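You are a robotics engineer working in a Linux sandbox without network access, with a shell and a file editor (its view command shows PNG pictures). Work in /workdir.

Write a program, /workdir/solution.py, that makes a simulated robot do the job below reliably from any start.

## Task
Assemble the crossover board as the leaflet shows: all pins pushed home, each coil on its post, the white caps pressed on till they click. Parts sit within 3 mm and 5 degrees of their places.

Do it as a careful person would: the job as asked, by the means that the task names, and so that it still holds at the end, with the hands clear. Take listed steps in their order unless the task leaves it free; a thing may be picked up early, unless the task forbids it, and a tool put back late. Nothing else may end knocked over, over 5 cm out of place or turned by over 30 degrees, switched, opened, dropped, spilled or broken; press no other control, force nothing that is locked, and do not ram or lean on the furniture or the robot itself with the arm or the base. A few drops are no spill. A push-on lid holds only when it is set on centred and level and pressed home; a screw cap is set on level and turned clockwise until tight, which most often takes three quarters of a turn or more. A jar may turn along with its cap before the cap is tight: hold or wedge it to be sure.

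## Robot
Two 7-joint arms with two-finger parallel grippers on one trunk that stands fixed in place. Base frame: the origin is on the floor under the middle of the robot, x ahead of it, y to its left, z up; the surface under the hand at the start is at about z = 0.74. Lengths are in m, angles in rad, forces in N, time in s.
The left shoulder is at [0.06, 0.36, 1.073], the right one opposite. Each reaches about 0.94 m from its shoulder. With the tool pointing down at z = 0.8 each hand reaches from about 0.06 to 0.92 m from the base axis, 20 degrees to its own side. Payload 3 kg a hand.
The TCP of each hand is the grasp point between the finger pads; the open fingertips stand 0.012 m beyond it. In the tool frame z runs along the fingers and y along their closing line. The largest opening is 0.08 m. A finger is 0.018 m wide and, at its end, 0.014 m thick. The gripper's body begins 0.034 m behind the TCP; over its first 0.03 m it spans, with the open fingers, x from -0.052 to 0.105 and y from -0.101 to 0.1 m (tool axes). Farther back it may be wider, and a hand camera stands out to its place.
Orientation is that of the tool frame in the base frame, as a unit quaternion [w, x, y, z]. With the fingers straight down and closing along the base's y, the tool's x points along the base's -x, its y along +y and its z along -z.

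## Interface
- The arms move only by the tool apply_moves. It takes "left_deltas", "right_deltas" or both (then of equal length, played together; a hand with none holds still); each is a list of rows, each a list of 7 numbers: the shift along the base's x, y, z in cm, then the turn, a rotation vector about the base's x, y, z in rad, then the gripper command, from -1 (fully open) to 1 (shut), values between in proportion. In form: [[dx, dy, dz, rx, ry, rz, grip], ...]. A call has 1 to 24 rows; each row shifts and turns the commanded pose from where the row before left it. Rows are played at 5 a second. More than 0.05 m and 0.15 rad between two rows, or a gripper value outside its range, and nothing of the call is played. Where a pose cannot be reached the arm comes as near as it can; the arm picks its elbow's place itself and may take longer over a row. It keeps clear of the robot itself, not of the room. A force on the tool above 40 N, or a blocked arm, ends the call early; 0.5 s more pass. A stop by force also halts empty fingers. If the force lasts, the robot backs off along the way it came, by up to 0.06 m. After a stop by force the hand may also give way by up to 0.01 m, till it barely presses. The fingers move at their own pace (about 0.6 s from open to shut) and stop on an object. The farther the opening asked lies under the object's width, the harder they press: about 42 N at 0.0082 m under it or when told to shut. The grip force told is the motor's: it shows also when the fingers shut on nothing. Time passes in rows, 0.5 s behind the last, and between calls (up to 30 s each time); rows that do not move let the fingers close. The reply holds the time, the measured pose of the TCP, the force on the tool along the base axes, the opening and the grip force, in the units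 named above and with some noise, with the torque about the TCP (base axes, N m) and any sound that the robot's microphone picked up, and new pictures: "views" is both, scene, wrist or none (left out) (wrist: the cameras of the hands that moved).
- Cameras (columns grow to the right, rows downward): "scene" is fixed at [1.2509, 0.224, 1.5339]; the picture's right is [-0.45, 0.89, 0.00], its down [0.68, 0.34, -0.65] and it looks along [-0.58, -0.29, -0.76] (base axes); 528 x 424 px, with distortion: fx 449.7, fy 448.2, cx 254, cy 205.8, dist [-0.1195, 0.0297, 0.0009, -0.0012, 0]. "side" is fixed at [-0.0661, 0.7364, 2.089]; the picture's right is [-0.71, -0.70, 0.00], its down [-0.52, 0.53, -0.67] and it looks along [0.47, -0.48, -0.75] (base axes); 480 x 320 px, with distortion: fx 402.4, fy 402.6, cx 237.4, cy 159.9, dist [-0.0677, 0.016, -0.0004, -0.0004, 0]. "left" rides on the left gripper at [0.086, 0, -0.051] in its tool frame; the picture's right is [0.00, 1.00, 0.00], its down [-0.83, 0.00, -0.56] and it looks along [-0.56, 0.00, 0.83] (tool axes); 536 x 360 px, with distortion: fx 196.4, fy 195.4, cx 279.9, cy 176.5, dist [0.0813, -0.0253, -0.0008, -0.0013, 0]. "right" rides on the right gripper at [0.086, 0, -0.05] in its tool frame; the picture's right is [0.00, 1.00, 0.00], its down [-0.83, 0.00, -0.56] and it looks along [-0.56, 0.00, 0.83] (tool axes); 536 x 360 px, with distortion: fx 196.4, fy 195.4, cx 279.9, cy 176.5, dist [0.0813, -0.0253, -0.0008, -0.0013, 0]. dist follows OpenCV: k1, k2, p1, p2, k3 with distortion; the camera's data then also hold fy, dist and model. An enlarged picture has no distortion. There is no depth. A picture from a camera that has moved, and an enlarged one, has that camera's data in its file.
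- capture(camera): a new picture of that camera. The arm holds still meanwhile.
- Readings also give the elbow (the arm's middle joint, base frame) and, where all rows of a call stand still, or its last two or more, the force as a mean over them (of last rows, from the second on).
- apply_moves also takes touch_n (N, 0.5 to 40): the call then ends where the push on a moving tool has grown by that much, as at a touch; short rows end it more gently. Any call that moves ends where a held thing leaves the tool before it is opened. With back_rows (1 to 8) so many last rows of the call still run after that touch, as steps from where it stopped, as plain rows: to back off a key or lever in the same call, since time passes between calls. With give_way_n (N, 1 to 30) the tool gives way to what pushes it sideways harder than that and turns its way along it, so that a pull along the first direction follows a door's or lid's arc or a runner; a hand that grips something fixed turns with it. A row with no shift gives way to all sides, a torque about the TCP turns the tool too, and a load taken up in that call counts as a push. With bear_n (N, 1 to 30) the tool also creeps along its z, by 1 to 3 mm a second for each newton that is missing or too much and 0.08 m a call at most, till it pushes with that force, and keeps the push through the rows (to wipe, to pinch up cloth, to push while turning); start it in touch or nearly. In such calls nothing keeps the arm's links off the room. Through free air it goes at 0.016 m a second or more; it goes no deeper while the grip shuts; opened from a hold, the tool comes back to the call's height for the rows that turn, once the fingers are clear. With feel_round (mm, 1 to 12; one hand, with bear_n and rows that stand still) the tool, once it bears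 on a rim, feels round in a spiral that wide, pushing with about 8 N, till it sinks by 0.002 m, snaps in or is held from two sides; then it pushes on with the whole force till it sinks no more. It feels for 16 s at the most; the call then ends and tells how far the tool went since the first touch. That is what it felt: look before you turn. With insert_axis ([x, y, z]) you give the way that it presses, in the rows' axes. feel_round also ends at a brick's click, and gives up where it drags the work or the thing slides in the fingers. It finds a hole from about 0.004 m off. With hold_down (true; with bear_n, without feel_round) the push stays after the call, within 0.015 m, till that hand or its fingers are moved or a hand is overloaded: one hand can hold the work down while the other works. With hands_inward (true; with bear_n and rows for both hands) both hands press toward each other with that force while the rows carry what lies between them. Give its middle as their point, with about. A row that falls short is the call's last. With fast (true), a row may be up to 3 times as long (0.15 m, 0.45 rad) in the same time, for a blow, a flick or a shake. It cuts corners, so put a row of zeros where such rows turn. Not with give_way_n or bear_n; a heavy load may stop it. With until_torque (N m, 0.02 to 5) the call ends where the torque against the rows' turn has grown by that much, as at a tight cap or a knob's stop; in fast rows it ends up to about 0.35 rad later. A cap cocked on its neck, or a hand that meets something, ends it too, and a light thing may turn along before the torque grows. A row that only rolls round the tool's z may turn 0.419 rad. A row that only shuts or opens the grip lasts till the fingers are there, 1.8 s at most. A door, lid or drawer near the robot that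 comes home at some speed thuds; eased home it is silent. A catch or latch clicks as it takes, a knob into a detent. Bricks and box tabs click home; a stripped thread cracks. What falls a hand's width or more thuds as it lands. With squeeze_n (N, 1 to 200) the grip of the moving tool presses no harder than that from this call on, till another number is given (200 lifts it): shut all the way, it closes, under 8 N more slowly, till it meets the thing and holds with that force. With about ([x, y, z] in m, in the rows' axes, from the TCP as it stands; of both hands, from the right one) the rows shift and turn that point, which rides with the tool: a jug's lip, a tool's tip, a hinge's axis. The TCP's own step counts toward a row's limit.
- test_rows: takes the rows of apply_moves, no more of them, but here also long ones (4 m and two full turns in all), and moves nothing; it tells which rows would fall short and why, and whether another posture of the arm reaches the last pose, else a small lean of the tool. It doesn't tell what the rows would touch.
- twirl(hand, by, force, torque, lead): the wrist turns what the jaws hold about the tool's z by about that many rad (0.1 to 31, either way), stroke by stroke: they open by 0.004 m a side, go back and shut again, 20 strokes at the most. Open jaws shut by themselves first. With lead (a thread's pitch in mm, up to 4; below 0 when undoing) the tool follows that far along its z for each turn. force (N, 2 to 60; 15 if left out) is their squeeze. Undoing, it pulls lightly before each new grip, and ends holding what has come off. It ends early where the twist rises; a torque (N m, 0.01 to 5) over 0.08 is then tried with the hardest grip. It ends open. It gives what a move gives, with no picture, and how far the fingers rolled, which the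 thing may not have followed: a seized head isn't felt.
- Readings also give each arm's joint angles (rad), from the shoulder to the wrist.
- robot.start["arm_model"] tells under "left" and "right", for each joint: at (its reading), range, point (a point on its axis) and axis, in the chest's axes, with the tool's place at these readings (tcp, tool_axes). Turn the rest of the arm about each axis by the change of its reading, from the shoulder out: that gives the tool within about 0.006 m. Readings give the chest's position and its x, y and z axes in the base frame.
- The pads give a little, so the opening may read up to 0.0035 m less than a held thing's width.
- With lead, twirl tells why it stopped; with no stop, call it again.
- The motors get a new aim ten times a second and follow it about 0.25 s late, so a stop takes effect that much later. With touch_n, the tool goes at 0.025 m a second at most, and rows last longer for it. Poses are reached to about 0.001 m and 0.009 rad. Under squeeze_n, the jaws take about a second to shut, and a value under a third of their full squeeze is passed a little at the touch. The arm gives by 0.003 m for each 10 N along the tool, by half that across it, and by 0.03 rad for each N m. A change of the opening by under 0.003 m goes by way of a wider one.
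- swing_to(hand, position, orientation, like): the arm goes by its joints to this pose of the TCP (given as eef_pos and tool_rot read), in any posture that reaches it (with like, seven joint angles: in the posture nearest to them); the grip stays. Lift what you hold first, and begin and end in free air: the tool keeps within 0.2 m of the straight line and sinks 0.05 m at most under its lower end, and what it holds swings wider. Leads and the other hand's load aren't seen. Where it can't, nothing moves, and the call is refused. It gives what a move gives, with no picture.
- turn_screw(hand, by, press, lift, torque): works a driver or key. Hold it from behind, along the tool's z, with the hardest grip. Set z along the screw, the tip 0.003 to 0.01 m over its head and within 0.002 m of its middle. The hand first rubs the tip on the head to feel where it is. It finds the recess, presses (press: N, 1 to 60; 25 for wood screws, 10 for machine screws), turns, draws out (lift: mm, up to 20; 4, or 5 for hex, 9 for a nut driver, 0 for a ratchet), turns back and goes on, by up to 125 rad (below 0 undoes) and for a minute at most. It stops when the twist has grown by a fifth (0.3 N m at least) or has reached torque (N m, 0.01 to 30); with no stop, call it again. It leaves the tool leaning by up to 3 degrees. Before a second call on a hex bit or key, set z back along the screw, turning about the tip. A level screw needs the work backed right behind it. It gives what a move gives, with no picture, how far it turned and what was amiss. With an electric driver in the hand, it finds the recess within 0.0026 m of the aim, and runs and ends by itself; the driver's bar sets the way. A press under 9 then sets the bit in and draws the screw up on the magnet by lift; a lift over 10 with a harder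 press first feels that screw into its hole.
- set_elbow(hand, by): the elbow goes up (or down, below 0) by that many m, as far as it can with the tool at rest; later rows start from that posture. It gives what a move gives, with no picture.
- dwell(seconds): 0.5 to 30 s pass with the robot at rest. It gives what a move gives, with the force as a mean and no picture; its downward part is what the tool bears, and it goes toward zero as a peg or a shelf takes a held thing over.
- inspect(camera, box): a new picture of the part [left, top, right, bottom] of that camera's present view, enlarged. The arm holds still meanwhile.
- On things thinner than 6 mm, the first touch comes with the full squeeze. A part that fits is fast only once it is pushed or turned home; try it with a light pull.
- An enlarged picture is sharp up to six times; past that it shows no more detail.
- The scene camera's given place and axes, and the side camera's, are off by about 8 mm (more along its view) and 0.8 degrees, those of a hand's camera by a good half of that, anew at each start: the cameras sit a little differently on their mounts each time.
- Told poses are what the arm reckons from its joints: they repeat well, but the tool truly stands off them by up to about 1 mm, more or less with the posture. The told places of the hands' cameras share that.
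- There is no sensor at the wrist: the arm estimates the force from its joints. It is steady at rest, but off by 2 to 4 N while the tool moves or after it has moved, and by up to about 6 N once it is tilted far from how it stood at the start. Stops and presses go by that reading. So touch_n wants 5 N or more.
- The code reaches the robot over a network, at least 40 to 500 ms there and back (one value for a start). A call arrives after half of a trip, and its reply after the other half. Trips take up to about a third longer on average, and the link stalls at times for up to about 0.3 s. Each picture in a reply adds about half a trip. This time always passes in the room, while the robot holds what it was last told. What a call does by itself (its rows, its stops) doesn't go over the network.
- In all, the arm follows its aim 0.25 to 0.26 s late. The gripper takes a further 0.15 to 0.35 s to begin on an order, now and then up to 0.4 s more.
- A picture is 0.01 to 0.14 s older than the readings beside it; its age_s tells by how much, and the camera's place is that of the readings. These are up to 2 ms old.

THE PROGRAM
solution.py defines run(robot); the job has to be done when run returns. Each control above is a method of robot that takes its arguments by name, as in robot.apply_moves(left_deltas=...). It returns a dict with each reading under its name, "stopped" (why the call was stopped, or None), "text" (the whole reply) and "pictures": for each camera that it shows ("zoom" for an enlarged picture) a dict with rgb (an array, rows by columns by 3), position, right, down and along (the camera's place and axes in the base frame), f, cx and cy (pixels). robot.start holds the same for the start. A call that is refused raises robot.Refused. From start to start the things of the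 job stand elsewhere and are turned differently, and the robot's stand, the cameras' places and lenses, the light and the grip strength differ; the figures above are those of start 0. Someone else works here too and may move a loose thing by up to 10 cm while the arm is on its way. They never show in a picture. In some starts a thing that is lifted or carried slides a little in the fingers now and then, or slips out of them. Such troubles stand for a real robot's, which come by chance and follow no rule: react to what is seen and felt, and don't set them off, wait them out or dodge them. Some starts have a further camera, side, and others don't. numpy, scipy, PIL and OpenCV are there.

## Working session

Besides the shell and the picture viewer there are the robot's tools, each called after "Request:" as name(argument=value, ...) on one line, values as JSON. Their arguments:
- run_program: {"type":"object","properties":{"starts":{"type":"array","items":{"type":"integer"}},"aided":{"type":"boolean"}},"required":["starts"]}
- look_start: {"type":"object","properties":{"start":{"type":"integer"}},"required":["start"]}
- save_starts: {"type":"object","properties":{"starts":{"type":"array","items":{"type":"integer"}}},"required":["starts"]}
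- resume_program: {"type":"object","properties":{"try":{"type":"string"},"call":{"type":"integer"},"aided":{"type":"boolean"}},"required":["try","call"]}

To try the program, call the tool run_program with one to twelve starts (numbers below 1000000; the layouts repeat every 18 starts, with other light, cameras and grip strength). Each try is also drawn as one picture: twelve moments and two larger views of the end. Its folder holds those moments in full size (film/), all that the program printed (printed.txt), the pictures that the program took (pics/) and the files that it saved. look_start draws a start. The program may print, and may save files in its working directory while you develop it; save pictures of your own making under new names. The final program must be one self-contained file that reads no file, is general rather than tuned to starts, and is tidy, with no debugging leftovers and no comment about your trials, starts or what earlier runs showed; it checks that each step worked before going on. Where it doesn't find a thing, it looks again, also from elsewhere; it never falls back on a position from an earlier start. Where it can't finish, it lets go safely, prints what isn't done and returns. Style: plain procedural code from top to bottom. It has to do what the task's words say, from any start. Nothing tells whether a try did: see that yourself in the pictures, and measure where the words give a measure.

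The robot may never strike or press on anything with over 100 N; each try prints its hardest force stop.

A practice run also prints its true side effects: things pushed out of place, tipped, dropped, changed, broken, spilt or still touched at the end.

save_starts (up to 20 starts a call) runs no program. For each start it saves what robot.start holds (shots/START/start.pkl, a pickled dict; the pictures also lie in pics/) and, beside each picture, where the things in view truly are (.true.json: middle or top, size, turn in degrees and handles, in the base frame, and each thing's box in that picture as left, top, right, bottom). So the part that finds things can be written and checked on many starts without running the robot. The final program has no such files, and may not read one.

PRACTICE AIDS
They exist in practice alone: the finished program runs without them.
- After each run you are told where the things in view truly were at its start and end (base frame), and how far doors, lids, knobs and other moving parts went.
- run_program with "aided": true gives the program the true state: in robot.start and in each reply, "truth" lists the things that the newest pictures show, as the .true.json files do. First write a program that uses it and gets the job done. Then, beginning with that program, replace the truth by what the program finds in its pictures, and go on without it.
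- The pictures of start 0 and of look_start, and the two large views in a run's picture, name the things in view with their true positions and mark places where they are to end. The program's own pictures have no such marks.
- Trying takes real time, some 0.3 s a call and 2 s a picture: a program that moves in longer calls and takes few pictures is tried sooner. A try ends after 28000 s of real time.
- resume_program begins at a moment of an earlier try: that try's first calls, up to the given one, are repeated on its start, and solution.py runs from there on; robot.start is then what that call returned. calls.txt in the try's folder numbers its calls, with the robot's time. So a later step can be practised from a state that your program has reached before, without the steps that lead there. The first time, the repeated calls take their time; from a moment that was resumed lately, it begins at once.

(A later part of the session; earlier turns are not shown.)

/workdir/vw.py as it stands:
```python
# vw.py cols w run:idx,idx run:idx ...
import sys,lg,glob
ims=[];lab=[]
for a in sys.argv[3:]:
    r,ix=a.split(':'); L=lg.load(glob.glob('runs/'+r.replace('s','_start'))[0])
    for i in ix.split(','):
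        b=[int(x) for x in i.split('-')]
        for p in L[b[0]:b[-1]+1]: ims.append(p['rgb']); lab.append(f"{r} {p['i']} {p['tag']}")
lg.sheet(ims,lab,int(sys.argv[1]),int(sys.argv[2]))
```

```bash
cd /workdir; grep -v '^   \.' runs/013_start202/trace.txt | sed -n '/STEP C2/,/STEP C4/p' | cut -c1-260
```

```text
[81] STEP C2
[83] block [ 0.7681 -0.299 ] 105.1 1.9
[83] seen p23 yellow 0.733 -0.270 q1.00; red ca 0.830 -0.243 q1.00; blue c 0.851 -0.317 q0.99; orange 0.783 -0.256 q0.93; yellow 0.801 -0.329 q0.92
[84] plan right yellow capacitor [ 0.733 -0.27   0.771] tw1.72 lean-0 roll0 -> [0.691 0.042 0.769] tw0.99 lean-0 roll0 tilt0 [0.3]
[86] near p24 [-0.   0.5  0. ] -0.7deg q1.00 err=[-0.5  2.   0.5] true yaw -74.0 tilt 0
[90] STOP stopped in row 6 (right hand): the held thing left the tool; the commanded pose is now the measured one
[94] seen p25 orange 0.782 -0.256 q0.94; yellow 0.801 -0.329 q0.88; red ca 0.830 -0.243 q0.83; yellow 0.733 -0.270 q0.72
[101] ends yellow capacitor [0.395 0.007] [1.57 1.57]
[101] examined p26 yellow capacitor [ 0.7392 -0.2701  0.7639] z [ 1.   -0.09  0.  ] x [0.09 1.   0.  ] q0.89 err=[-0.3  1.3  0.9] true yaw -95.0 tilt 90
[102] plan right yellow capacitor [ 0.748 -0.271  0.774] tw2.92 lean24 roll0 -> [ 0.68  -0.282  0.781] tw3.28 lean-55 roll-0 tilt11 [4.5]
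[104] near p29 [-1.8 -0.5  0. ] -0.2deg q1.00 err=[-2.2  0.7  0.9] true yaw -95.0 tilt 90
[108] STOP stopped in row 8 (right hand): the arm was blocked (forearm on something outside); the commanded pose is now the measure
[109] hold p30 [ 0.  -1.5  1.3] 0.0deg q0.98 gap0.0304 err=[-1.9  1.1 -0. ] true yaw -85.0 tilt 55
[110] touch 58.4 False
[112] STOP stopped in row 3 (right hand): the arm was blocked (forearm on something outside); the commanded pose is now the measure
[113] hold p31 [-0.   0.5 -1.2] 0.0deg q0.94 gap0.0304 err=[-2.2  0.4 -1.3] true yaw -84.0 tilt 49
[114] touch 59.4 False
[116] STOP stopped in row 3 (right hand): the arm was blocked (forearm on something outside); the commanded pose is now the measure
[117] hold p32 [ 0.   0.2 -0.3] 0.0deg q0.93 gap0.0304 err=[-2.4  0.5 -1. ] true yaw -83.0 tilt 48
[118] touch 61.0 False
[121] hold p33 [-0.   0.3  0.2] 0.0deg q0.96 gap0.0304 err=[-2.7  1.2  0.2] true yaw -95.0 tilt 90
[123] touch 0.2 False
[128] seen p34 blue c 0.851 -0.317 q0.99; red ca 0.830 -0.244 q0.98; orange 0.782 -0.256 q0.94; yellow 0.801 -0.329 q0.91; yellow 0.734 -0.268 q0.73
[135] ends yellow capacitor [0.403 0.009] [1.57 1.57]
[135] examined p35 yellow capacitor [ 0.7402 -0.2672  0.7639] z [ 0.99 -0.1   0.  ] x [0.1  0.99 0.  ] q0.88 err=[-0.3  1.1  0.9] true yaw -95.0 tilt 90
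[136] plan right yellow capacitor [ 0.749 -0.268  0.78 ] tw2.91 lean24 roll0 -> [ 0.674 -0.284  0.782] tw3.28 lean-55 roll0 tilt11 [6.0]
[138] near p38 [-1.5 -0.4  0. ] -0.3deg q1.00 err=[-1.7  0.7  0.9] true yaw -95.0 tilt 90
[144] STOP stopped in row 10 (right hand): the arm was blocked (forearm on something outside); the commanded pose is now the measur
[145] hold p39 [ 0.  -0.   1.4] 0.0deg q0.98 gap0.0301 err=[-0.4  0.6  0.8] true yaw -82.0 tilt 41
[146] touch 62.4 False
[148] STOP stopped in row 3 (right hand): the arm was blocked; the commanded pose is now the measured one
[149] hold p40 [-0.  -0.5 -0.2] 0.0deg q0.97 gap0.0301 err=[-1.2  0.7 -0.2] true yaw -81.0 tilt 40
[150] touch 62.8 False
[152] STOP stopped in row 3 (right hand): the arm was blocked (forearm on something outside); the commanded pose is now the measure
[153] hold p41 [-0.  -0.2 -1.3] 0.0deg q0.91 gap0.0301 err=[-1.5  0.4 -1.7] true yaw -80.0 tilt 35
[154] touch 62.5 False
[157] hold p42 [-0.   1.2  0.5] 0.0deg q0.98 gap0.0301 err=[-2.1  0.8  1.1] true yaw -95.0 tilt 90
[161] touch 0.6 False
[166] seen p43 red ca 0.830 -0.244 q0.99; blue c 0.850 -0.317 q0.99; orange 0.782 -0.257 q0.93; yellow 0.801 -0.329 q0.86; yellow 0.735 -0.268 q0.73
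[173] ends yellow capacitor [0.406 0.009] [1.57 1.57]
[173] examined p44 yellow capacitor [ 0.7411 -0.2677  0.7639] z [ 0.99 -0.11  0.  ] x [0.11 0.99 0.  ] q0.92 err=[-0.3  0.7  0.9] true yaw -95.0 tilt 90
[174] plan right yellow capacitor [ 0.756 -0.269  0.777] tw2.91 lean24 roll0 -> [ 0.678 -0.283  0.787] tw3.28 lean-55 roll0 tilt11 [5.7]
[176] near p47 [-2.2 -0.4  0. ] -0.1deg q0.99 err=[-2.5  0.3  0.9] true yaw -95.0 tilt 90
[182] STOP stopped in row 13 (right hand): the arm was blocked (forearm on something outside); the commanded pose is now the measur
[183] hold p48 [-0.  -0.7 -1.3] 0.0deg q0.67 gap0.0301 err=[-0.6  0.9 -3.5] true yaw -78.0 tilt 26
[184] touch 56.5 False
[185] STOP stopped in row 1 (right hand): the arm was blocked; the commanded pose is now the measured one
[186] STOP stopped in row 3 (right hand): the arm was blocked; the commanded pose is now the measured one
[187] hold p49 [-0.   0.4  0.5] 0.0deg q0.66 gap0.0301 err=[-0.5  0.  -3.2] true yaw -77.0 tilt 24
[188] touch 66.8 False
[190] STOP stopped in row 4 (right hand): the arm was blocked; the commanded pose is now the measured one
[191] hold p50 [-0.  -0.3  0.4] 0.0deg q0.62 gap0.0301 err=[-0.8  0.9 -2.3] true yaw -74.0 tilt 18
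[192] touch 76.7 False
[195] hold p51 [0.  0.3 0.2] 0.0deg q0.98 gap0.0301 err=[-2.6  1.1  1.1] true yaw -96.0 tilt 90
[198] touch 0.4 False
[203] seen p52 blue c 0.850 -0.317 q1.00; red ca 0.830 -0.244 q0.97; yellow 0.801 -0.329 q0.92; orange 0.782 -0.257 q0.92; yellow 0.735 -0.268 q0.69
[210] ends yellow capacitor [0.428 0.009] [1.57 1.57]
[210] examined p53 yellow capacitor [ 0.7417 -0.268   0.7639] z [ 0.99 -0.11  0.  ] x [0.11 0.99 0.  ] q0.89 err=[-0.8  1.3  0.9] true yaw -96.0 tilt 90
[211] plan right yellow capacitor [ 0.751 -0.269  0.774] tw2.90 lean24 roll0 -> [ 0.68  -0.282  0.781] tw3.28 lean-55 roll-0 tilt11 [4.5]
[213] near p56 [-1.4 -0.2  0. ] -0.2deg q1.00 err=[-2.2  1.2  0.9] true yaw -96.0 tilt 90
[217] STOP stopped in row 5 (right hand): the held thing left the tool; the commanded pose is now the measured one
[222] seen p57 orange 0.782 -0.257 q0.91; yellow 0.801 -0.329 q0.86; yellow 0.744 -0.277 q0.83?
[229] ends yellow capacitor [0.387 0.009] [1.57 1.57]
[229] examined p58 yellow capacitor [ 0.7443 -0.2762  0.7639] z [0.99 0.12 0.  ] x [-0.12  0.99  0.  ] q0.89 err=[-0.2  1.4  0.9] true yaw -83.0 tilt 90
[230] plan right yellow capacitor [ 0.747 -0.276  0.774] tw3.14 lean24 roll0 -> [ 0.678 -0.283  0.775] tw3.28 lean-55 roll-0 tilt11 [4.0]
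[232] near p61 [-2.1 -0.5  0. ] -0.5deg q1.00 err=[-2.2  0.8  0.9] true yaw -83.0 tilt 90
[236] STOP stopped in row 14 (right hand): the arm was blocked (forearm on something outside); the commanded pose is now the measur
[237] hold p62 [ 0.  -1.1  0. ] 0.0deg q0.88 gap0.0304 err=[-1.4  0.7 -2.5] true yaw -75.0 tilt 20
[238] touch 60.6 False
[240] STOP stopped in row 3 (right hand): the arm was blocked (forearm on something outside); the commanded pose is now the measure
[241] hold p63 [0.  0.7 4.2] 0.0deg q0.66 gap0.0304 err=[-0.3  0.3  1.9] true yaw -74.0 tilt 15
[242] touch 67.5 False
[244] STOP stopped in row 2 (right hand): the arm was blocked; the commanded pose is now the measured one
[245] hold p64 [-0.  -0.1  0.4] 0.0deg q0.64 gap0.0304 err=[-1.2  0.3  2. ] true yaw -74.0 tilt 13
[246] touch 71.5 False
[247] STOP stopped in row 1 (right hand): the arm was blocked (forearm on something outside); the commanded pose is now the measure
[249] hold p65 [0.  0.7 0.7] 0.0deg q0.96 gap0.0304 err=[1.1 0.6 2.1] true yaw -84.0 tilt 90
[254] touch 2.7 False
[259] seen p66 orange 0.779 -0.256 q0.96; yellow 0.799 -0.329 q0.93; red ca 0.826 -0.243 q0.93; yellow 0.735 -0.276 q0.82
[266] ends yellow capacitor [0.392 0.008] [1.57 1.57]
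[266] examined p67 yellow capacitor [ 0.74   -0.276   0.7639] z [1.   0.09 0.  ] x [-0.09  1.    0.  ] q0.90 err=[-0.5  1.7  0.9] true yaw -84.0 tilt 90
[267] plan right yellow capacitor [ 0.755 -0.275  0.774] tw3.11 lean24 roll0 -> [ 0.681 -0.282  0.787] tw3.28 lean-55 roll-0 tilt11 [5.2]
[269] near p70 [-1.8 -0.9  0. ] -0.0deg q1.00 err=[-2.3  0.8  0.9] true yaw -84.0 tilt 90
[273] STOP stopped in row 9 (right hand): the arm was blocked (forearm on something outside); the commanded pose is now the measure
[274] hold p71 [-0.  -0.8 -0.5] 0.0deg q0.98 gap0.0301 err=[-2.1  0.5 -1.4] true yaw -79.0 tilt 50
[275] touch 57.5 False
[277] STOP stopped in row 4 (right hand): the arm was blocked (forearm on something outside); the commanded pose is now the measure
[278] hold p72 [-0.   0.2  2. ] 0.0deg q0.96 gap0.0301 err=[-1.   0.6 -0.1] true yaw -77.0 tilt 38
[279] touch 62.5 False
[281] STOP stopped in row 3 (right hand): the arm was blocked (forearm on something outside); the commanded pose is now the measure
[282] hold p73 [-0.   0.1 -1.3] 0.0deg q0.73 gap0.0301 err=[-1.5 -0.1 -0.7] true yaw -76.0 tilt 35
[283] touch 61.3 False
[286] hold p74 [-0.   0.4  0.1] 0.0deg q0.97 gap0.0301 err=[-2.  -0.1  1.1] true yaw -84.0 tilt 90
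[291] touch 0.5 False
[296] seen p75 red ca 0.826 -0.243 q1.00; blue c 0.847 -0.317 q0.97; orange 0.779 -0.256 q0.96; yellow 0.799 -0.329 q0.91; yellow 0.735 -0.276 q0.83
[303] ends yellow capacitor [0.386 0.005] [1.57 1.57]
[303] examined p76 yellow capacitor [ 0.74   -0.276   0.7639] z [1.   0.09 0.  ] x [-0.09  1.    0.  ] q0.89 err=[-0.5  0.7  0.9] true yaw -84.0 tilt 90
[304] plan right yellow capacitor [ 0.755 -0.275  0.774] tw3.11 lean24 roll0 -> [ 0.681 -0.282  0.787] tw3.28 lean-55 roll0 tilt11 [5.2]
[306] near p79 [-1.6 -0.3  0. ] 0.1deg q1.00 err=[-2.1  0.4  0.9] true yaw -84.0 tilt 90
[313] STOP stopped in row 13 (right hand): the arm was blocked (forearm on something outside); the commanded pose is now the measur
[314] hold p80 [ 0.  -0.8  1.5] 0.0deg q0.67 gap0.0301 err=[-1.   0.6 -0.3] true yaw -75.0 tilt 26
[315] touch 58.1 False
[317] STOP stopped in row 3 (right hand): the arm was blocked (forearm on something outside); the commanded pose is now the measure
[318] hold p81 [-0.   0.2 -1.7] 0.0deg q0.69 gap0.0301 err=[-0.6 -0.  -1.3] true yaw -74.0 tilt 19
[319] touch 60.8 False
[321] STOP stopped in row 3 (right hand): the arm was blocked (forearm on something outside); the commanded pose is now the measure
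[322] hold p82 [-0.  -0.4  0.6] 0.0deg q0.67 gap0.0301 err=[-0.8  0.7 -0.9] true yaw -73.0 tilt 15
[323] touch 64.9 False
[326] hold p83 [0.  0.5 0.3] 0.0deg q0.96 gap0.0301 err=[-0.1  0.9  1.2] true yaw -84.0 tilt 90
[329] touch 1.2 False
[334] seen p84 blue c 0.848 -0.317 q0.99; red ca 0.826 -0.243 q0.97; yellow 0.799 -0.329 q0.96; orange 0.779 -0.256 q0.94; yellow 0.734 -0.276 q0.82
[341] ends yellow capacitor [0.39  0.006] [1.57 1.57]
[341] examined p85 yellow capacitor [ 0.7382 -0.2761  0.7639] z [1.   0.08 0.  ] x [-0.08  1.    0.  ] q0.89 err=[-0.3  1.6  0.9] true yaw -84.0 tilt 90
[342] plan right yellow capacitor [ 0.738 -0.276  0.771] tw-0.04 lean-0 roll0 -> [ 0.6   -0.03   0.755] tw2.64 lean-0 roll0 tilt90 [0.6]
[344] near p88 [ 0.8 -0.2  0. ] -0.3deg q0.98 err=[0.6 1.3 0.9] true yaw -84.0 tilt 90
[352] hold p89 [ 0.  -0.7  1.4] 0.0deg q0.97 gap0.0304 err=[0.6 0.7 1.5] true yaw 93.0 tilt 90
[354] touch 1.3 False
[359] seen p90 yellow 0.598 -0.030 q0.77?
[366] ends yellow capacitor [0.036 0.244] [1.57 1.57]
[366] examined p91 yellow capacitor [ 0.5986 -0.0296  0.7479] z [-1.   -0.04 -0.  ] x [-0.04  1.    0.  ] q0.84 err=[-0.9  0.5  0.9] true yaw 93.0 tilt 90
[367] plan right yellow capacitor [ 0.596 -0.03   0.758] tw2.63 lean-36 roll-0 -> [ 0.678 -0.283  0.775] tw0.14 lean43 roll-0 tilt11 [3.3]
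[369] near p94 [0.  0.2 0. ] 0.1deg q0.96 err=[-0.9  0.8  0.9] true yaw 93.0 tilt 90
[376] hold p95 [-0.   0.6 -0.5] 0.0deg q0.93 gap0.0304 err=[0.2 1.  1.3] true yaw -75.0 tilt 11
[378] touch 6.4 False
[379] felt [-2.7 -2.   3.3] False
[382] hold p96 [0.  0.5 0.1] 0.0deg q0.94 gap0.0304 err=[-0.1  1.7  1. ] true yaw -75.0 tilt 11
[384] touch 6.5 False
[385] felt [-0.2 -0.2  6.3] False
[388] hold p97 [-0.  -0.4 -0. ] 0.0deg q0.84 gap0.0304 err=[0.4 1.3 1.3] true yaw -74.0 tilt 11
[391] touch 6.2 False
[392] felt [-1.  -4.2  0.7] False
[396] seen p98 yellow 0.683 -0.285 q0.98; orange 0.781 -0.260 q0.91
[403] ends yellow capacitor [0.14  0.026] [0.   3.14]
[403] examined p99 yellow capacitor [ 0.6823 -0.2855  0.769 ] z [0. 0. 1.] x [-0.28  0.96  0.  ] q0.93 err=[-0.7  0.5  0.5] true yaw -73.0 tilt 0
[404] plan right yellow capacitor [ 0.682 -0.285  0.771] tw1.73 lean-0 roll0 -> [0.691 0.042 0.769] tw0.99 lean-0 roll0 tilt0 [0.3]
[406] near p102 [0.  0.8 0. ] 0.1deg q1.00 err=[-0.7  1.3  0.5] true yaw -73.0 tilt 0
[412] hold p103 [ 0.   0.9 -0.3] 0.0deg q1.00 gap0.0147 err=[-0.8  2.4 -0.2] true yaw -90.0 tilt 0
[412] holes [[-0.19, -0.43, 0.0], [-0.17, -0.46, 0.0]]
[414] touch 6.7 False
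[415] felt [-0.3  0.6 -0.7] True
[417] STEP C4
```

```bash
cd /workdir; grep -v '^   \.' runs/013_start200/trace.txt | sed -n '/STEP C2/,/STEP C1/p' | cut -c1-240 | head -120; ls runs/013_start202
```

```text
[82] STEP C2
[84] block [ 0.6724 -0.3027] 68.1 1.9
[84] seen p23 yellow 0.663 -0.259 q1.00; red ca 0.756 -0.297 q1.00; yellow 0.681 -0.348 q0.99; blue c 0.728 -0.368 q0.99; orange 0.710 -0.278 q0.90
[85] plan right yellow capacitor [ 0.663 -0.259  0.771] tw1.03 lean-0 roll0 -> [0.691 0.042 0.768] tw1.00 lean-0 roll0 tilt0 [0.2]
[87] near p24 [1.1 0.2 0. ] -0.5deg q1.00 err=[0.9 2.1 0.2] true yaw -112.0 tilt 0
[92] hold p25 [  0.   -0.3 -20.7] 0.0deg q0.87 gap0.0138 err=[ 0.4 -0.7  2.6] true yaw -90.0 tilt 20
[92] holes [[-0.03, 0.04, 0.0], [-0.07, 0.09, 0.0]]
[97] touch 10.3 False
[100] hold p26 [-0.   0.1 -0.1] 0.0deg q0.96 gap0.0138 err=[0.3 1.8 1.5] true yaw -90.0 tilt 13
[100] holes [[0.02, -0.09, 0.0], [-0.01, -0.01, 0.0]]
[102] touch 9.8 False
[103] felt [-0.4 -1.8  2.2] False
[105] pressed 2.2 False
[108] hold p27 [ 0.  -0.4 -0.1] 0.0deg q0.88 gap0.0139 err=[ 0.1  3.2 -0.9] true yaw -90.0 tilt 6
[108] holes []
[113] touch 10.7 False
[116] hold p28 [0.  0.7 0. ] 0.0deg q0.87 gap0.0139 err=[ 1.5  4.6 -1.4] true yaw -112.0 tilt 1
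[118] touch -1.9 False
[122] seen p29 yellow 0.663 -0.261 q1.00; red ca 0.757 -0.297 q0.97; orange 0.710 -0.279 q0.93; yellow 0.681 -0.349 q0.88; blue c 0.732 -0.366 q0.64?
[129] ends yellow capacitor [0.14  0.087] [0.   3.14]
[129] examined p30 yellow capacitor [ 0.6639 -0.2611  0.7687] z [0. 0. 1.] x [0.37 0.93 0.  ] q0.90 err=[0.9 1.9 0.2] true yaw -112.0 tilt 0
[130] plan right yellow capacitor [ 0.664 -0.261  0.771] tw1.03 lean-0 roll0 -> [0.691 0.042 0.768] tw1.00 lean-0 roll0 tilt0 [0.2]
[132] near p33 [0.1 0.3 0. ] 0.2deg q1.00 err=[1.  2.2 0.2] true yaw -112.0 tilt 0
[137] hold p34 [-0.  -0.4  0.2] 0.0deg q1.00 gap0.0146 err=[0.2 2.7 0. ] true yaw -90.0 tilt 0
[137] holes []
[138] touch 13.0 False
[141] hold p35 [-0.  -0.2  0.2] 0.0deg q1.00 gap0.0146 err=[0.5 2.4 1. ] true yaw -90.0 tilt 0
[141] holes []
[145] touch 12.9 False
[148] hold p36 [-0.   0.1  0.2] 0.0deg q1.00 gap0.0146 err=[0.4 1.2 0.4] true yaw -89.0 tilt 0
[148] holes []
[149] touch 13.3 False
[152] hold p37 [ 0.   0.7 -0.3] 0.0deg q1.00 gap0.0146 err=[0.8 1.2 0.8] true yaw -111.0 tilt 0
[155] touch 0.3 False
[159] seen p38 yellow 0.665 -0.262 q1.00; red ca 0.757 -0.297 q0.99; orange 0.711 -0.279 q0.93; yellow 0.681 -0.349 q0.87; blue c 0.728 -0.368 q0.69
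[165] ends yellow capacitor [0.14  0.084] [0.   3.14]
[165] examined p39 yellow capacitor [ 0.6637 -0.2614  0.7687] z [0. 0. 1.] x [0.36 0.93 0.  ] q0.91 err=[0.7 1.6 0.2] true yaw -111.0 tilt 0
[166] plan right yellow capacitor [ 0.664 -0.261  0.771] tw1.04 lean-0 roll0 -> [0.691 0.042 0.768] tw1.00 lean-0 roll0 tilt0 [0.2]
[168] near p42 [0.5 0.6 0. ] -0.1deg q1.00 err=[1.2 2.2 0.2] true yaw -111.0 tilt 0
[173] hold p43 [-0.  -0.5 -0. ] 0.0deg q1.00 gap0.0146 err=[-0.2  1.9  0.3] true yaw -89.0 tilt 0
[173] holes []
[174] touch 12.7 False
[177] hold p44 [-0.  -0.2  0.3] 0.0deg q1.00 gap0.0146 err=[0.4 2.3 0.2] true yaw -89.0 tilt 0
[177] holes []
[182] touch 12.9 False
[185] hold p45 [ 0.   0.1 -0.1] 0.0deg q1.00 gap0.0146 err=[-0.1  1.6  0.1] true yaw -89.0 tilt 0
[185] holes []
[186] touch 13.1 False
[189] hold p46 [0.  0.4 0.1] 0.0deg q0.99 gap0.0146 err=[1.1 1.4 1. ] true yaw -111.0 tilt 0
[191] touch 0.0 False
[195] seen p47 yellow 0.664 -0.261 q1.00; orange 0.711 -0.279 q0.96; red ca 0.757 -0.297 q0.90; yellow 0.681 -0.350 q0.88; blue c 0.728 -0.367 q0.69
[201] ends yellow capacitor [0.14  0.087] [0.   3.14]
[201] examined p48 yellow capacitor [ 0.6643 -0.2608  0.7687] z [0. 0. 1.] x [0.35 0.94 0.  ] q0.89 err=[0.3 1.2 0.2] true yaw -111.0 tilt 0
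[202] plan right yellow capacitor [ 0.664 -0.261  0.771] tw1.05 lean-0 roll0 -> [0.691 0.042 0.768] tw1.00 lean-0 roll0 tilt0 [0.2]
[204] near p51 [0.2 0.4 0. ] 0.2deg q1.00 err=[0.5 1.6 0.2] true yaw -111.0 tilt 0
[211] seen p52 yellow 0.667 -0.256 q1.00; red ca 0.757 -0.298 q0.97; orange 0.711 -0.279 q0.94; yellow 0.681 -0.350 q0.84; blue c 0.729 -0.369 q0.72
[217] ends yellow capacitor [0.14  0.061] [0.   3.14]
[217] examined p53 yellow capacitor [ 0.6663 -0.2555  0.7687] z [0. 0. 1.] x [0.4  0.92 0.  ] q0.88 err=[0.3 1.5 0.2] true yaw -113.0 tilt 0
[218] plan right yellow capacitor [ 0.666 -0.256  0.771] tw0.99 lean-0 roll0 -> [0.691 0.042 0.768] tw1.00 lean-0 roll0 tilt0 [0.2]
[220] near p56 [0.2 0.6 0. ] 0.3deg q1.00 err=[0.6 2.1 0.2] true yaw -113.0 tilt 0
[227] hold p57 [ 0.  -0.4  0.1] 0.0deg q1.00 gap0.0146 err=[-0.   2.2  0.4] true yaw -89.0 tilt 0
[227] holes []
[232] touch 12.6 False
[235] hold p58 [0.  0.1 0.3] 0.0deg q1.00 gap0.0146 err=[0.5 2.2 0.1] true yaw -89.0 tilt 0
[235] holes []
[240] touch 13.3 False
[243] hold p59 [-0.  -0.4 -0.8] 0.0deg q1.00 gap0.0146 err=[ 0.1  2.  -0.5] true yaw -89.0 tilt 0
[243] holes []
[248] touch 12.2 False
[251] hold p60 [0.  0.5 0.9] 0.0deg q0.97 gap0.0146 err=[0.5 2.2 0.2] true yaw -112.0 tilt 0
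[256] touch 0.5 False
[260] seen p61 yellow 0.666 -0.256 q1.00; orange 0.711 -0.279 q0.91; red ca 0.758 -0.297 q0.90; yellow 0.681 -0.350 q0.82; blue c 0.727 -0.367 q0.70
[266] ends yellow capacitor [0.14  0.074] [0.   3.14]
[266] examined p62 yellow capacitor [ 0.6661 -0.2559  0.7687] z [0. 0. 1.] x [0.38 0.92 0.  ] q0.86 err=[1.1 1.1 0.2] true yaw -112.0 tilt 0
[267] plan right yellow capacitor [ 0.666 -0.256  0.771] tw1.01 lean-0 roll0 -> [0.691 0.042 0.768] tw1.00 lean-0 roll0 tilt0 [0.2]
[269] near p65 [0.4 0.6 0. ] 0.2deg q1.00 err=[1.6 1.8 0.2] true yaw -112.0 tilt 0
[275] hold p66 [ 0.  -0.1 -0.1] 0.0deg q1.00 gap0.0146 err=[0.4 2.4 0.4] true yaw -89.0 tilt 0
[275] holes []
[280] touch 12.9 False
[283] hold p67 [-0.  -0.2  0.1] 0.0deg q1.00 gap0.0146 err=[ 0.5  2.6 -0.1] true yaw -89.0 tilt 0
[283] holes []
[284] touch 12.8 False
[287] hold p68 [-0.  -0.1 -0.2] 0.0deg q1.00 gap0.0146 err=[0.  2.1 0.3] true yaw -89.0 tilt 0
[287] holes []
[292] touch 12.5 False
[295] hold p69 [ 0.   0.6 -0.2] 0.0deg q1.00 gap0.0146 err=[ 1.2  2.5 -0.4] true yaw -112.0 tilt 0
[298] touch -0.4 False
[302] seen p70 yellow 0.666 -0.256 q1.00; red ca 0.758 -0.298 q0.96; orange 0.711 -0.279 q0.96; yellow 0.682 -0.349 q0.84; blue c 0.733 -0.368 q0.59?
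[308] ends yellow capacitor [0.14  0.066] [0.   3.14]
[308] examined p71 yellow capacitor [ 0.6665 -0.2559  0.7687] z [0. 0. 1.] x [0.38 0.93 0.  ] q0.92 err=[0.5 1.1 0.2] true yaw -112.0 tilt 0
[309] plan right yellow capacitor [ 0.667 -0.256  0.771] tw1.01 lean-0 roll0 -> [0.691 0.042 0.768] tw1.00 lean-0 roll0 tilt0 [0.2]
[311] near p74 [0.  0.7 0. ] 0.3deg q1.00 err=[0.6 1.8 0.2] true yaw -112.0 tilt 0
[317] hold p75 [ 0.  -0.5 -0.1] 0.0deg q1.00 gap0.0146 err=[0.1 2.1 0. ] true yaw -90.0 tilt 0
[317] holes []
[322] touch 12.6 False
[325] hold p76 [ 0.  -0.2  0.2] 0.0deg q1.00 gap0.0146 err=[0.3 2.1 0.3] true yaw -90.0 tilt 0
[325] holes []
[330] touch 13.0 False
[333] hold p77 [ 0.  -0.1  0.2] 0.0deg q1.00 gap0.0146 err=[0.5 2.4 0.9] true yaw -90.0 tilt 1
[333] holes []
[334] touch 13.1 False
[337] hold p78 [0.  0.7 0.2] 0.0deg q0.96 gap0.0146 err=[0.6 1.2 0.8] true yaw -112.0 tilt 1
[342] touch 0.7 False
[346] seen p79 yellow 0.666 -0.255 q1.00; orange 0.711 -0.278 q0.96; red ca 0.757 -0.297 q0.94; yellow 0.681 -0.349 q0.84; blue c 0.728 -0.367 q0.66
[352] ends yellow capacitor [0.14  0.066] [0.   3.14]
[352] examined p80 yellow capacitor [ 0.6663 -0.2555  0.7687] z [0. 0. 1.] x [0.38 0.93 0.  ] q0.89 err=[0.3 1.5 0.2] true yaw -112.0 tilt 0
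[353] plan right yellow capacitor [ 0.666 -0.256  0.771] tw1.01 lean-0 roll0 -> [0.691 0.042 0.768] tw1.00 lean-0 roll0 tilt0 [0.2]
[355] near p83 [0.3 0.5 0. ] 0.3deg q1.00 err=[0.5 1.9 0.2] true yaw -112.0 tilt 0
[360] hold p84 [ 0.  -0.3  0.1] 0.0deg q1.00 gap0.0146 err=[0.5 1.9 0.6] true yaw -90.0 tilt 0
[360] holes []
[365] touch 12.9 False
[368] hold p85 [ 0.  -0.1  0.3] 0.0deg q1.00 gap0.0146 err=[0.6 2.5 0.2] true yaw -90.0 tilt 0
[368] holes []
[372] touch 13.1 False
[375] hold p86 [-0.  -0.3 -0.5] 0.0deg q1.00 gap0.0146 err=[0.7 2.1 0.4] true yaw -90.0 tilt 0
[375] holes []
[380] touch 12.5 False
[383] hold p87 [0.  0.3 0.6] 0.0deg q1.00 gap0.0146 err=[1.4 1.9 0.8] true yaw -112.0 tilt 0
[385] touch 0.5 False
[389] seen p88 yellow 0.667 -0.256 q1.00; red ca 0.757 -0.298 q0.98; orange 0.711 -0.279 q0.96; yellow 0.681 -0.350 q0.83; blue c 0.727 -0.366 q0.69
calls.txt
film
film.png
log.pkl
pics
printed.txt
solution.py
trace.txt
```

```bash
cd /workdir; python3 vw.py 3 520 013s200:25-28,34,35; grep -v '^   \.' runs/013_start200/trace.txt | sed -n '/STEP C2/,/STEP C1/p' | cut -c1-200 | tail -50; sed -n '/\[87\] near/,/\[118\]/p' runs/013_start200/trace.txt | cut -c1-250
```

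```text
[595] touch -0.3 False
[599] seen p133 yellow 0.665 -0.256 q1.00; red ca 0.757 -0.297 q0.99; orange 0.710 -0.278 q0.97; yellow 0.681 -0.349 q0.84; blue c 0.727 -0.366 q0.67
[605] ends yellow capacitor [0.14  0.057] [0.   3.14]
[605] examined p134 yellow capacitor [ 0.6652 -0.2562  0.7687] z [0. 0. 1.] x [0.33 0.94 0.  ] q0.92 err=[1.2 1.8 0.2] true yaw -110.0 tilt 0
[606] plan right yellow capacitor [ 0.665 -0.256  0.771] tw1.06 lean-0 roll0 -> [0.691 0.042 0.768] tw1.00 lean-0 roll0 tilt0 [0.2]
[608] near p137 [0.1 0.4 0. ] 0.0deg q1.00 err=[1.3 2.1 0.2] true yaw -110.0 tilt 0
[613] hold p138 [ -0.   -0.4 -20.1] 0.0deg q0.90 gap0.0139 err=[0.6 1.2 1. ] true yaw -90.0 tilt 6
[613] holes [[-1.02, 2.24, 0.0]]
[618] touch 11.5 False
[621] hold p139 [-0.  -0.4  0.3] 0.0deg q0.96 gap0.0139 err=[ 0.4  3.2 -0.5] true yaw -89.0 tilt 0
[621] holes [[-1.03, 1.64, 0.0]]
[626] touch 5.1 True
[628] STEP C4
[630] block [ 0.6727 -0.3026] 68.2 2.0
[630] seen p140 red ca 0.756 -0.297 q1.00; yellow 0.682 -0.348 q0.99; blue c 0.728 -0.368 q0.96; orange 0.710 -0.278 q0.89
[631] plan right yellow capacitor [ 0.682 -0.348  0.777] tw1.17 lean-0 roll0 -> [ 0.691 -0.045  0.774] tw1.11 lean-0 roll0 tilt0 [0.9]
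[633] near p141 [ 0.5 -0.5  0. ] 0.2deg q1.00 err=[1.2 2.3 0.2] true yaw -112.0 tilt 0
[640] hold p142 [ 0.  -0.7 -0.2] 0.0deg q1.00 gap0.0145 err=[0.7 2.  0. ] true yaw -90.0 tilt 0
[640] holes []
[643] touch 5.6 True
[645] STEP J1
[647] block [ 0.6725 -0.3025] 68.3 2.0
[647] seen p143 red ca 0.756 -0.297 q0.99; blue c 0.728 -0.368 q0.93; orange 0.710 -0.278 q0.88
[648] plan right orange connector [ 0.71  -0.278  0.774] tw1.06 lean-0 roll0 -> [ 0.691 -0.099  0.771] tw1.18 lean-0 roll0 tilt0 [0.8]
[650] near p144 [ 0.2 -0.3  0. ] 0.3deg q1.00 err=[0.4 1.4 0.8] true yaw -112.0 tilt 0
[656] hold p145 [-0.  -0.4  1.3] 0.0deg q0.99 gap0.0145 err=[0.5 2.2 0.5] true yaw -89.0 tilt 0
[656] holes []
[659] touch 9.9 False
[660] felt [-0.6 -0.4  4.1] True
[662] STEP C3
[664] block [ 0.6724 -0.3028] 68.3 2.0
[664] seen p146 red ca 0.756 -0.297 q1.00; blue c 0.728 -0.368 q0.97
[665] plan right blue capacitor [ 0.728 -0.368  0.771] tw0.42 lean-0 roll0 -> [ 0.691 -0.001  0.768] tw0.27 lean-0 roll0 tilt0 [0.3]
[667] near p147 [0.9 0.2 0. ] 0.0deg q0.87 err=[2.1 1.3 0.7] true yaw -112.0 tilt 0
[672] hold p148 [-0.  -0.4  0.5] 0.0deg q0.89 gap0.0214 err=[1.1 2.1 1. ] true yaw -90.0 tilt 1
[672] holes [[2.28, 2.28, 0.0]]
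[677] touch 11.6 False
[680] hold p149 [ 0.   0.6 -0.3] 0.0deg q0.89 gap0.0214 err=[0.7 2.5 0.4] true yaw -85.0 tilt 0
[680] holes []
[685] touch 5.5 False
[686] felt [-0.6  0.7  4.6] False
[689] hold p150 [-0.  -0.3  0.6] 0.0deg q0.86 gap0.0213 err=[0.2 1.7 0.6] true yaw -103.0 tilt 0
[689] holes [[-0.14, -0.51, 0.0], [-0.22, -0.53, 0.0]]
[691] touch 7.3 False
[692] felt [-1.6 -2.7  6.6] False
[695] hold p151 [0.  0.1 0.4] 0.0deg q0.94 gap0.0213 err=[0.9 1.6 0.5] true yaw -87.0 tilt 2
[695] holes [[-0.06, -0.17, 0.0], [-0.12, -0.17, 0.0]]
[697] touch 5.9 False
[698] felt [0.2 0.5 0.3] True
[700] STEP C1
[87] near p24 [1.1 0.2 0. ] -0.5deg q1.00 err=[0.9 2.1 0.2] true yaw -112.0 tilt 0
   . 88 t=166.9 w=226 r n=12 {'touch_n': 8} [0.6643, -0.259, 0.7711] F=[1.4, -0.1, 0.4] gap=0.0248 right joints allow a turn about the tool's z of: [3.665, -3.142]
   . 89 t=169.0 w=228 r n=4  [0.6643, -0.259, 0.771] F=[1.7, 0.1, 0.3] gap=0.0146 right joints allow a turn about the tool's z of: [3.665, -3.142]
   . 90 t=171.0 w=231 r n=6  [0.664, -0.2588, 0.8349] F=[-0.4, 1.1, -0.6] gap=0.0146 right joints allow a turn about the tool's z of: [3.665, -3.142]
   . 91 t=174.2 w=234 r n=11  [0.6912, 0.0423, 0.8351] F=[-0.1, 0.3, 0.4] gap=0.0138 right joints allow a turn about the tool's z of: [3.316, -2.967]
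   . 92 w=235 picture 25 deliver
[92] hold p25 [  0.   -0.3 -20.7] 0.0deg q0.87 gap0.0138 err=[ 0.4 -0.7  2.6] true yaw -90.0 tilt 20
[92] holes [[-0.03, 0.04, 0.0], [-0.07, 0.09, 0.0]]
   . 93 t=177.6 w=239 r n=10 {'touch_n': 8} [0.6915, 0.0429, 0.801] F=[-1.1, 0.6, 4.0] gap=0.0138 right joints allow a turn about the tool's z of: [3.316, -2.967]
   . 94 t=178.6 w=241 r n=1  [0.6916, 0.0429, 0.8009] F=[-1.2, 0.9, 4.1] gap=0.0138 right joints allow a turn about the tool's z of: [3.316, -2.967]
   . 95 t=179.6 w=242 r n=1  [0.6914, 0.0428, 0.8008] F=[-1.3, 1.0, 5.7] gap=0.0138 right joints allow a turn about the tool's z of: [3.316, -2.967]
   . 96 t=180.7 w=244 r n=1  [0.691, 0.0431, 0.8005] F=[-0.3, 1.7, 7.5] gap=0.0138 right joints allow a turn about the tool's z of: [3.316, -2.967]
   . 97 t=182.1 w=246 r n=6 {'touch_n': 6} [0.6908, 0.0429, 0.7995] F=[0.2, 0.0, 0.6] gap=0.0138 right joints allow a turn about the tool's z of: [3.316, -2.967] | stopped in row 3 (right hand): the force on the tool changed by as much as was asked; 
[97] touch 10.3 False
   . 98 t=184.0 w=247 r n=5  [0.6899, 0.0413, 0.8558] F=[-0.2, 1.1, -1.1] gap=0.0138 right joints allow a turn about the tool's z of: [3.316, -2.967]
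   . 99 t=185.4 w=249 r n=3  [0.6911, 0.0428, 0.8551] F=[-1.6, 0.1, 1.5] gap=0.0138 right joints allow a turn about the tool's z of: [3.316, -2.967]
   . 100 w=250 picture 26 deliver
[100] hold p26 [-0.   0.1 -0.1] 0.0deg q0.96 gap0.0138 err=[0.3 1.8 1.5] true yaw -90.0 tilt 13
[100] holes [[0.02, -0.09, 0.0], [-0.01, -0.01, 0.0]]
   . 101 t=189.6 w=255 r n=14 {'touch_n': 8} [0.6908, 0.0426, 0.7996] F=[-0.1, 0.2, 0.6] gap=0.0138 right joints allow a turn about the tool's z of: [3.316, -2.967]
   . 102 t=191.1 w=258 r n=5 {'touch_n': 6} [0.691, 0.0429, 0.7991] F=[0.0, 0.5, 0.5] gap=0.0138 right joints allow a turn about the tool's z of: [3.316, -2.967] | stopped in row 3 (right hand): the force on the tool changed by as much as was asked; 
[102] touch 9.8 False
   . 103 t=196.3 w=268 r n=3 {'bear_n': 12, 'feel_round': 4, 'insert_axis': [0, 0, -1]} [0.6907, 0.0405, 0.7915] F=[0.5, 0.8, 0.5] gap=0.0139 right joints allow a turn about the tool's z of: [3.316, -2.967] | the right tool went since the first touch
[103] felt [-0.4 -1.8  2.2] False
   . 104 t=198.3 w=271 r n=6 {'touch_n': 20} [0.6918, 0.0431, 0.7892] F=[-2.7, 1.4, 13.6] gap=0.0139 right joints allow a turn about the tool's z of: [3.316, -2.967]
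   . 105 t=199.3 w=273 r n=1  [0.691, 0.0429, 0.789] F=[2.7, 4.8, -0.9] gap=0.0139 right joints allow a turn about the tool's z of: [3.316, -2.967]
[105] pressed 2.2 False
   . 106 t=201.4 w=278 r n=6  [0.6911, 0.0399, 0.8553] F=[-0.1, 0.6, 0.0] gap=0.0139 right joints allow a turn about the tool's z of: [3.316, -2.967]
   . 107 t=202.9 w=281 r n=3  [0.6902, 0.0431, 0.8558] F=[0.1, 1.7, 0.5] gap=0.0139 right joints allow a turn about the tool's z of: [3.316, -2.967]
   . 108 w=282 picture 27 deliver
[108] hold p27 [ 0.  -0.4 -0.1] 0.0deg q0.88 gap0.0139 err=[ 0.1  3.2 -0.9] true yaw -90.0 tilt 6
[108] holes []
   . 109 t=207.1 w=287 r n=14 {'touch_n': 8} [0.6913, 0.0422, 0.8022] F=[-0.3, 0.2, 3.9] gap=0.0139 right joints allow a turn about the tool's z of: [3.316, -2.967]
   . 110 t=208.1 w=289 r n=1  [0.6914, 0.0425, 0.8021] F=[0.2, 0.9, 7.1] gap=0.0139 right joints allow a turn about the tool's z of: [3.316, -2.967]
   . 111 t=209.3 w=291 r n=1  [0.6916, 0.0427, 0.802] F=[-0.7, 0.7, 8.0] gap=0.0139 right joints allow a turn about the tool's z of: [3.316, -2.967]
   . 112 t=210.3 w=293 r n=1  [0.6916, 0.0432, 0.8015] F=[0.7, 2.7, 9.2] gap=0.0139 right joints allow a turn about the tool's z of: [3.316, -2.967]
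   . 113 t=211.8 w=296 r n=6 {'touch_n': 6} [0.692, 0.0448, 0.8001] F=[1.0, 1.1, 1.6] gap=0.0139 right joints allow a turn about the tool's z of: [3.316, -2.967] | stopped in row 3 (right hand): the force on the tool changed by as much as was asked; 
[113] touch 10.7 False
   . 114 t=213.7 w=298 r n=5  [0.6915, 0.0451, 0.8553] F=[0.8, 0.1, -0.4] gap=0.0139 right joints allow a turn about the tool's z of: [3.316, -2.967]
   . 115 t=216.7 w=303 r n=11  [0.6642, -0.2596, 0.8562] F=[-0.4, 0.6, 0.7] gap=0.0139 right joints allow a turn about the tool's z of: [3.665, -3.142]
   . 116 w=304 picture 28 deliver
[116] hold p28 [0.  0.7 0. ] 0.0deg q0.87 gap0.0139 err=[ 1.5  4.6 -1.4] true yaw -112.0 tilt 1
   . 117 t=220.8 w=308 r n=13 {'touch_n': 8} [0.6637, -0.2593, 0.8022] F=[0.2, 0.6, 0.3] gap=0.0139 right joints allow a turn about the tool's z of: [3.665, -3.142]
   . 118 t=222.8 w=310 r n=5 {'touch_n': 6} [0.6644, -0.2583, 0.79] F=[-0.8, -0.3, 1.4] gap=0.0139 right joints allow a turn about the tool's z of: [3.665, -3.142] | stopped in row 5 (right hand): the force on the tool changed by as much as was asked
[118] touch -1.9 False
```

View /workdir/pics/m.png

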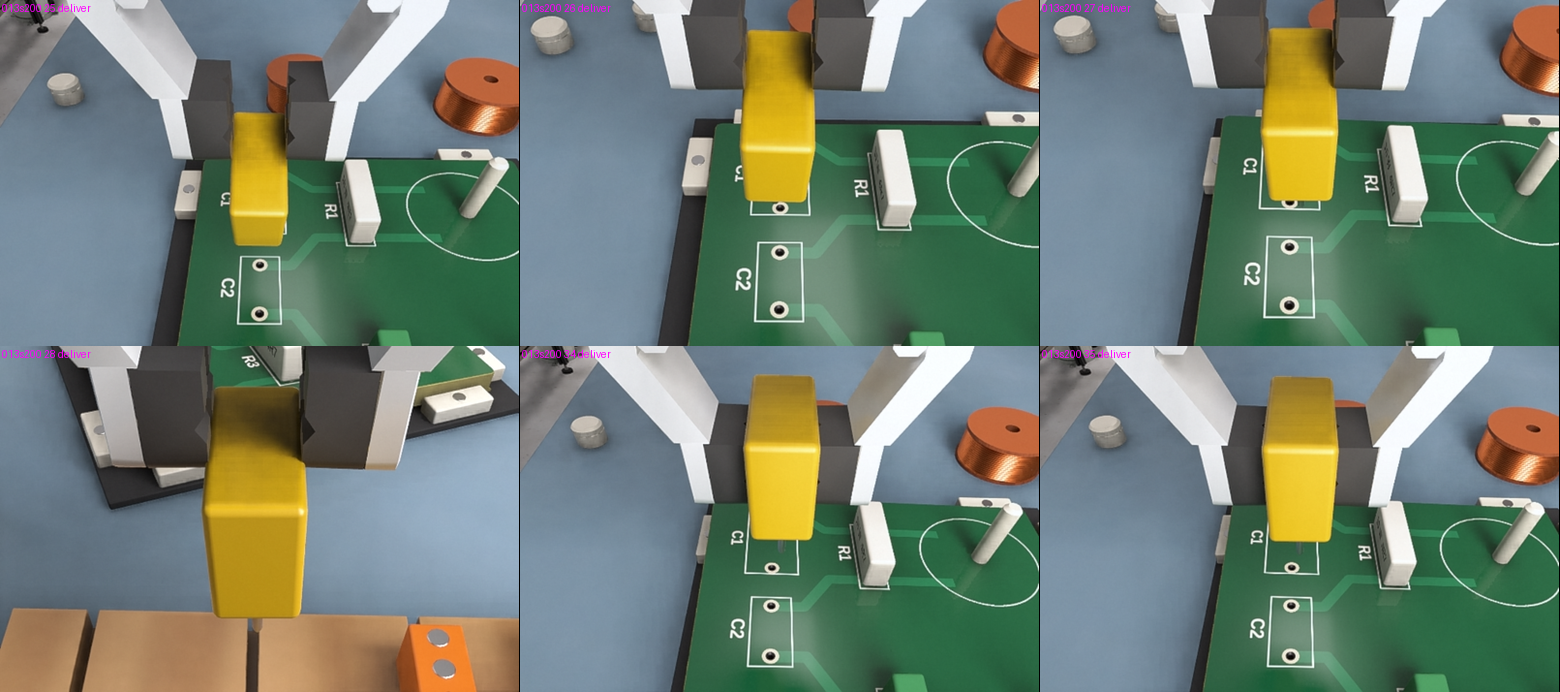

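```bash
cd /workdir; sed -n '/\[104\] near/,/\[123\]/p' runs/013_start202/trace.txt | cut -c1-420; ls runs/013_start202/film; cat runs/013_start202/printed.txt | head; sed -n 105,112p runs/013_start202/calls.txt | cut -c1-300
```

```text
[104] near p29 [-1.8 -0.5  0. ] -0.2deg q1.00 err=[-2.2  0.7  0.9] true yaw -95.0 tilt 90
   . 105 t=203.2 w=265 r n=12 {'touch_n': 8} [0.7463, -0.2716, 0.7734] F=[2.2, 1.2, -0.8] gap=0.0409 right joints allow a turn about the tool's z of: [5.236, -0.873]
   . 106 t=205.3 w=268 r n=4  [0.7464, -0.2717, 0.7736] F=[2.2, 0.5, -0.8] gap=0.0304 right joints allow a turn about the tool's z of: [5.236, -0.873]
   . 107 t=207.1 w=271 r n=5  [0.7467, -0.2715, 0.8313] F=[1.7, 0.0, -4.4] gap=0.0304 right joints allow a turn about the tool's z of: [5.236, -0.873]
   . 108 t=211.3 w=278 r n=14  [0.716, -0.2731, 0.8378] F=[0.5, 2.8, -2.3] gap=0.0304 right joints allow a turn about the tool's z of: [5.76, -1.222] | the right forearm leant on something, up to 35 N | stops so far: 1 | stopped in row 8 (right hand): the arm was blocked (forearm on something outside); the commanded pose is now the measured one
[108] STOP stopped in row 8 (right hand): the arm was blocked (forearm on something outside); the commanded pose is now the measure
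   . 109 w=280 picture 30 deliver
[109] hold p30 [ 0.  -1.5  1.3] 0.0deg q0.98 gap0.0304 err=[-1.9  1.1 -0. ] true yaw -85.0 tilt 55
   . 110 t=213.2 w=282 r n=19 {'touch_n': 8} [0.7124, -0.2727, 0.8385] F=[1.0, 0.6, -0.2] gap=0.0304 right joints allow a turn about the tool's z of: [5.934, -1.222] | the right forearm leant on something, up to 30 N | stops so far: 2 | stopped in row 3 (right hand): the arm was blocked (forearm on something outside); the commanded pose is now the measured on
[110] touch 58.4 False
   . 111 t=214.2 w=283 r n=1  [0.7123, -0.2721, 0.8396] F=[0.7, 0.5, -0.7] gap=0.0304 right joints allow a turn about the tool's z of: [5.934, -1.222] | the right forearm leant on something, up to 7 N | stops so far: 2
   . 112 t=215.5 w=285 r n=8  [0.7103, -0.2684, 0.8402] F=[1.3, 0.4, -2.8] gap=0.0304 right joints allow a turn about the tool's z of: [5.934, -1.222] | the right forearm leant on something, up to 37 N | stops so far: 3 | stopped in row 3 (right hand): the arm was blocked (forearm on something outside); the commanded pose is now the measured on
[112] STOP stopped in row 3 (right hand): the arm was blocked (forearm on something outside); the commanded pose is now the measure
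   . 113 w=286 picture 31 deliver
[113] hold p31 [-0.   0.5 -1.2] 0.0deg q0.94 gap0.0304 err=[-2.2  0.4 -1.3] true yaw -84.0 tilt 49
   . 114 t=217.2 w=288 r n=18 {'touch_n': 8} [0.7096, -0.266, 0.8404] F=[0.9, 1.1, -1.9] gap=0.0304 right joints allow a turn about the tool's z of: [5.934, -1.222] | the right forearm leant on something, up to 24 N | stops so far: 4 | stopped in row 2 (right hand): the arm was blocked (forearm on something outside); the commanded pose is now the measured on
[114] touch 59.4 False
   . 115 t=218.3 w=289 r n=1  [0.7102, -0.2666, 0.8412] F=[2.3, 2.7, -2.6] gap=0.0304 right joints allow a turn about the tool's z of: [5.934, -1.222] | the right forearm leant on something, up to 11 N | stops so far: 4
   . 116 t=219.6 w=291 r n=8  [0.7088, -0.2642, 0.8428] F=[2.0, 0.8, -1.1] gap=0.0304 right joints allow a turn about the tool's z of: [5.934, -1.222] | the right forearm leant on something, up to 19 N | stops so far: 5 | stopped in row 3 (right hand): the arm was blocked (forearm on something outside); the commanded pose is now the measured on
[116] STOP stopped in row 3 (right hand): the arm was blocked (forearm on something outside); the commanded pose is now the measure
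   . 117 w=292 picture 32 deliver
[117] hold p32 [ 0.   0.2 -0.3] 0.0deg q0.93 gap0.0304 err=[-2.4  0.5 -1. ] true yaw -83.0 tilt 48
   . 118 t=221.2 w=294 r n=19 {'touch_n': 8} [0.7078, -0.2618, 0.8423] F=[1.6, 0.4, -0.6] gap=0.0304 right joints allow a turn about the tool's z of: [5.934, -1.222] | the right forearm leant on something, up to 33 N | stops so far: 6 | stopped in row 2 (right hand): the arm was blocked (forearm on something outside); the commanded pose is now the measured on
[118] touch 61.0 False
   . 119 t=222.3 w=295 r n=1  [0.7079, -0.2619, 0.8423] F=[1.2, 0.8, -0.7] gap=0.0304 right joints allow a turn about the tool's z of: [5.934, -1.222] | the right forearm leant on something, up to 15 N | stops so far: 6
   . 120 t=225.0 w=301 r n=9  [0.7462, -0.2736, 0.8417] F=[1.6, 0.4, -2.3] gap=0.0304 right joints allow a turn about the tool's z of: [4.887, -1.047] | the right forearm leant on something, up to 15 N | stops so far: 6
   . 121 w=303 picture 33 deliver
[121] hold p33 [-0.   0.3  0.2] 0.0deg q0.96 gap0.0304 err=[-2.7  1.2  0.2] true yaw -95.0 tilt 90
   . 122 t=229.5 w=309 r n=16 {'touch_n': 8} [0.7472, -0.2721, 0.7761] F=[2.2, 1.6, -1.1] gap=0.0304 right joints allow a turn about the tool's z of: [4.887, -1.047] | stops so far: 6
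   . 123 t=231.2 w=311 r n=3 {'touch_n': 6} [0.7468, -0.272, 0.7737] F=[2.4, -0.4, -0.8] gap=0.0304 right joints allow a turn about the tool's z of: [4.887, -1.047] | stops so far: 6 | stopped in row 3 (right hand): the force on the tool changed by as much as was asked; the commanded pose now lies on the row's line, as far along as the tool got
[123] touch 0.2 False
00_0s.png
01_41s.png
02_91s.png
03_131s.png
04_186s.png
05_272s.png
06_422s.png
07_589s.png
08_730s.png
09_853s.png
10_1056s.png
11_1199s.png
105 203.2 s apply_moves
106 205.3 s apply_moves
107 207.1 s apply_moves
108 211.3 s apply_moves
109 211.7 s inspect
110 213.2 s apply_moves
111 214.2 s apply_moves
112 215.5 s apply_moves
```

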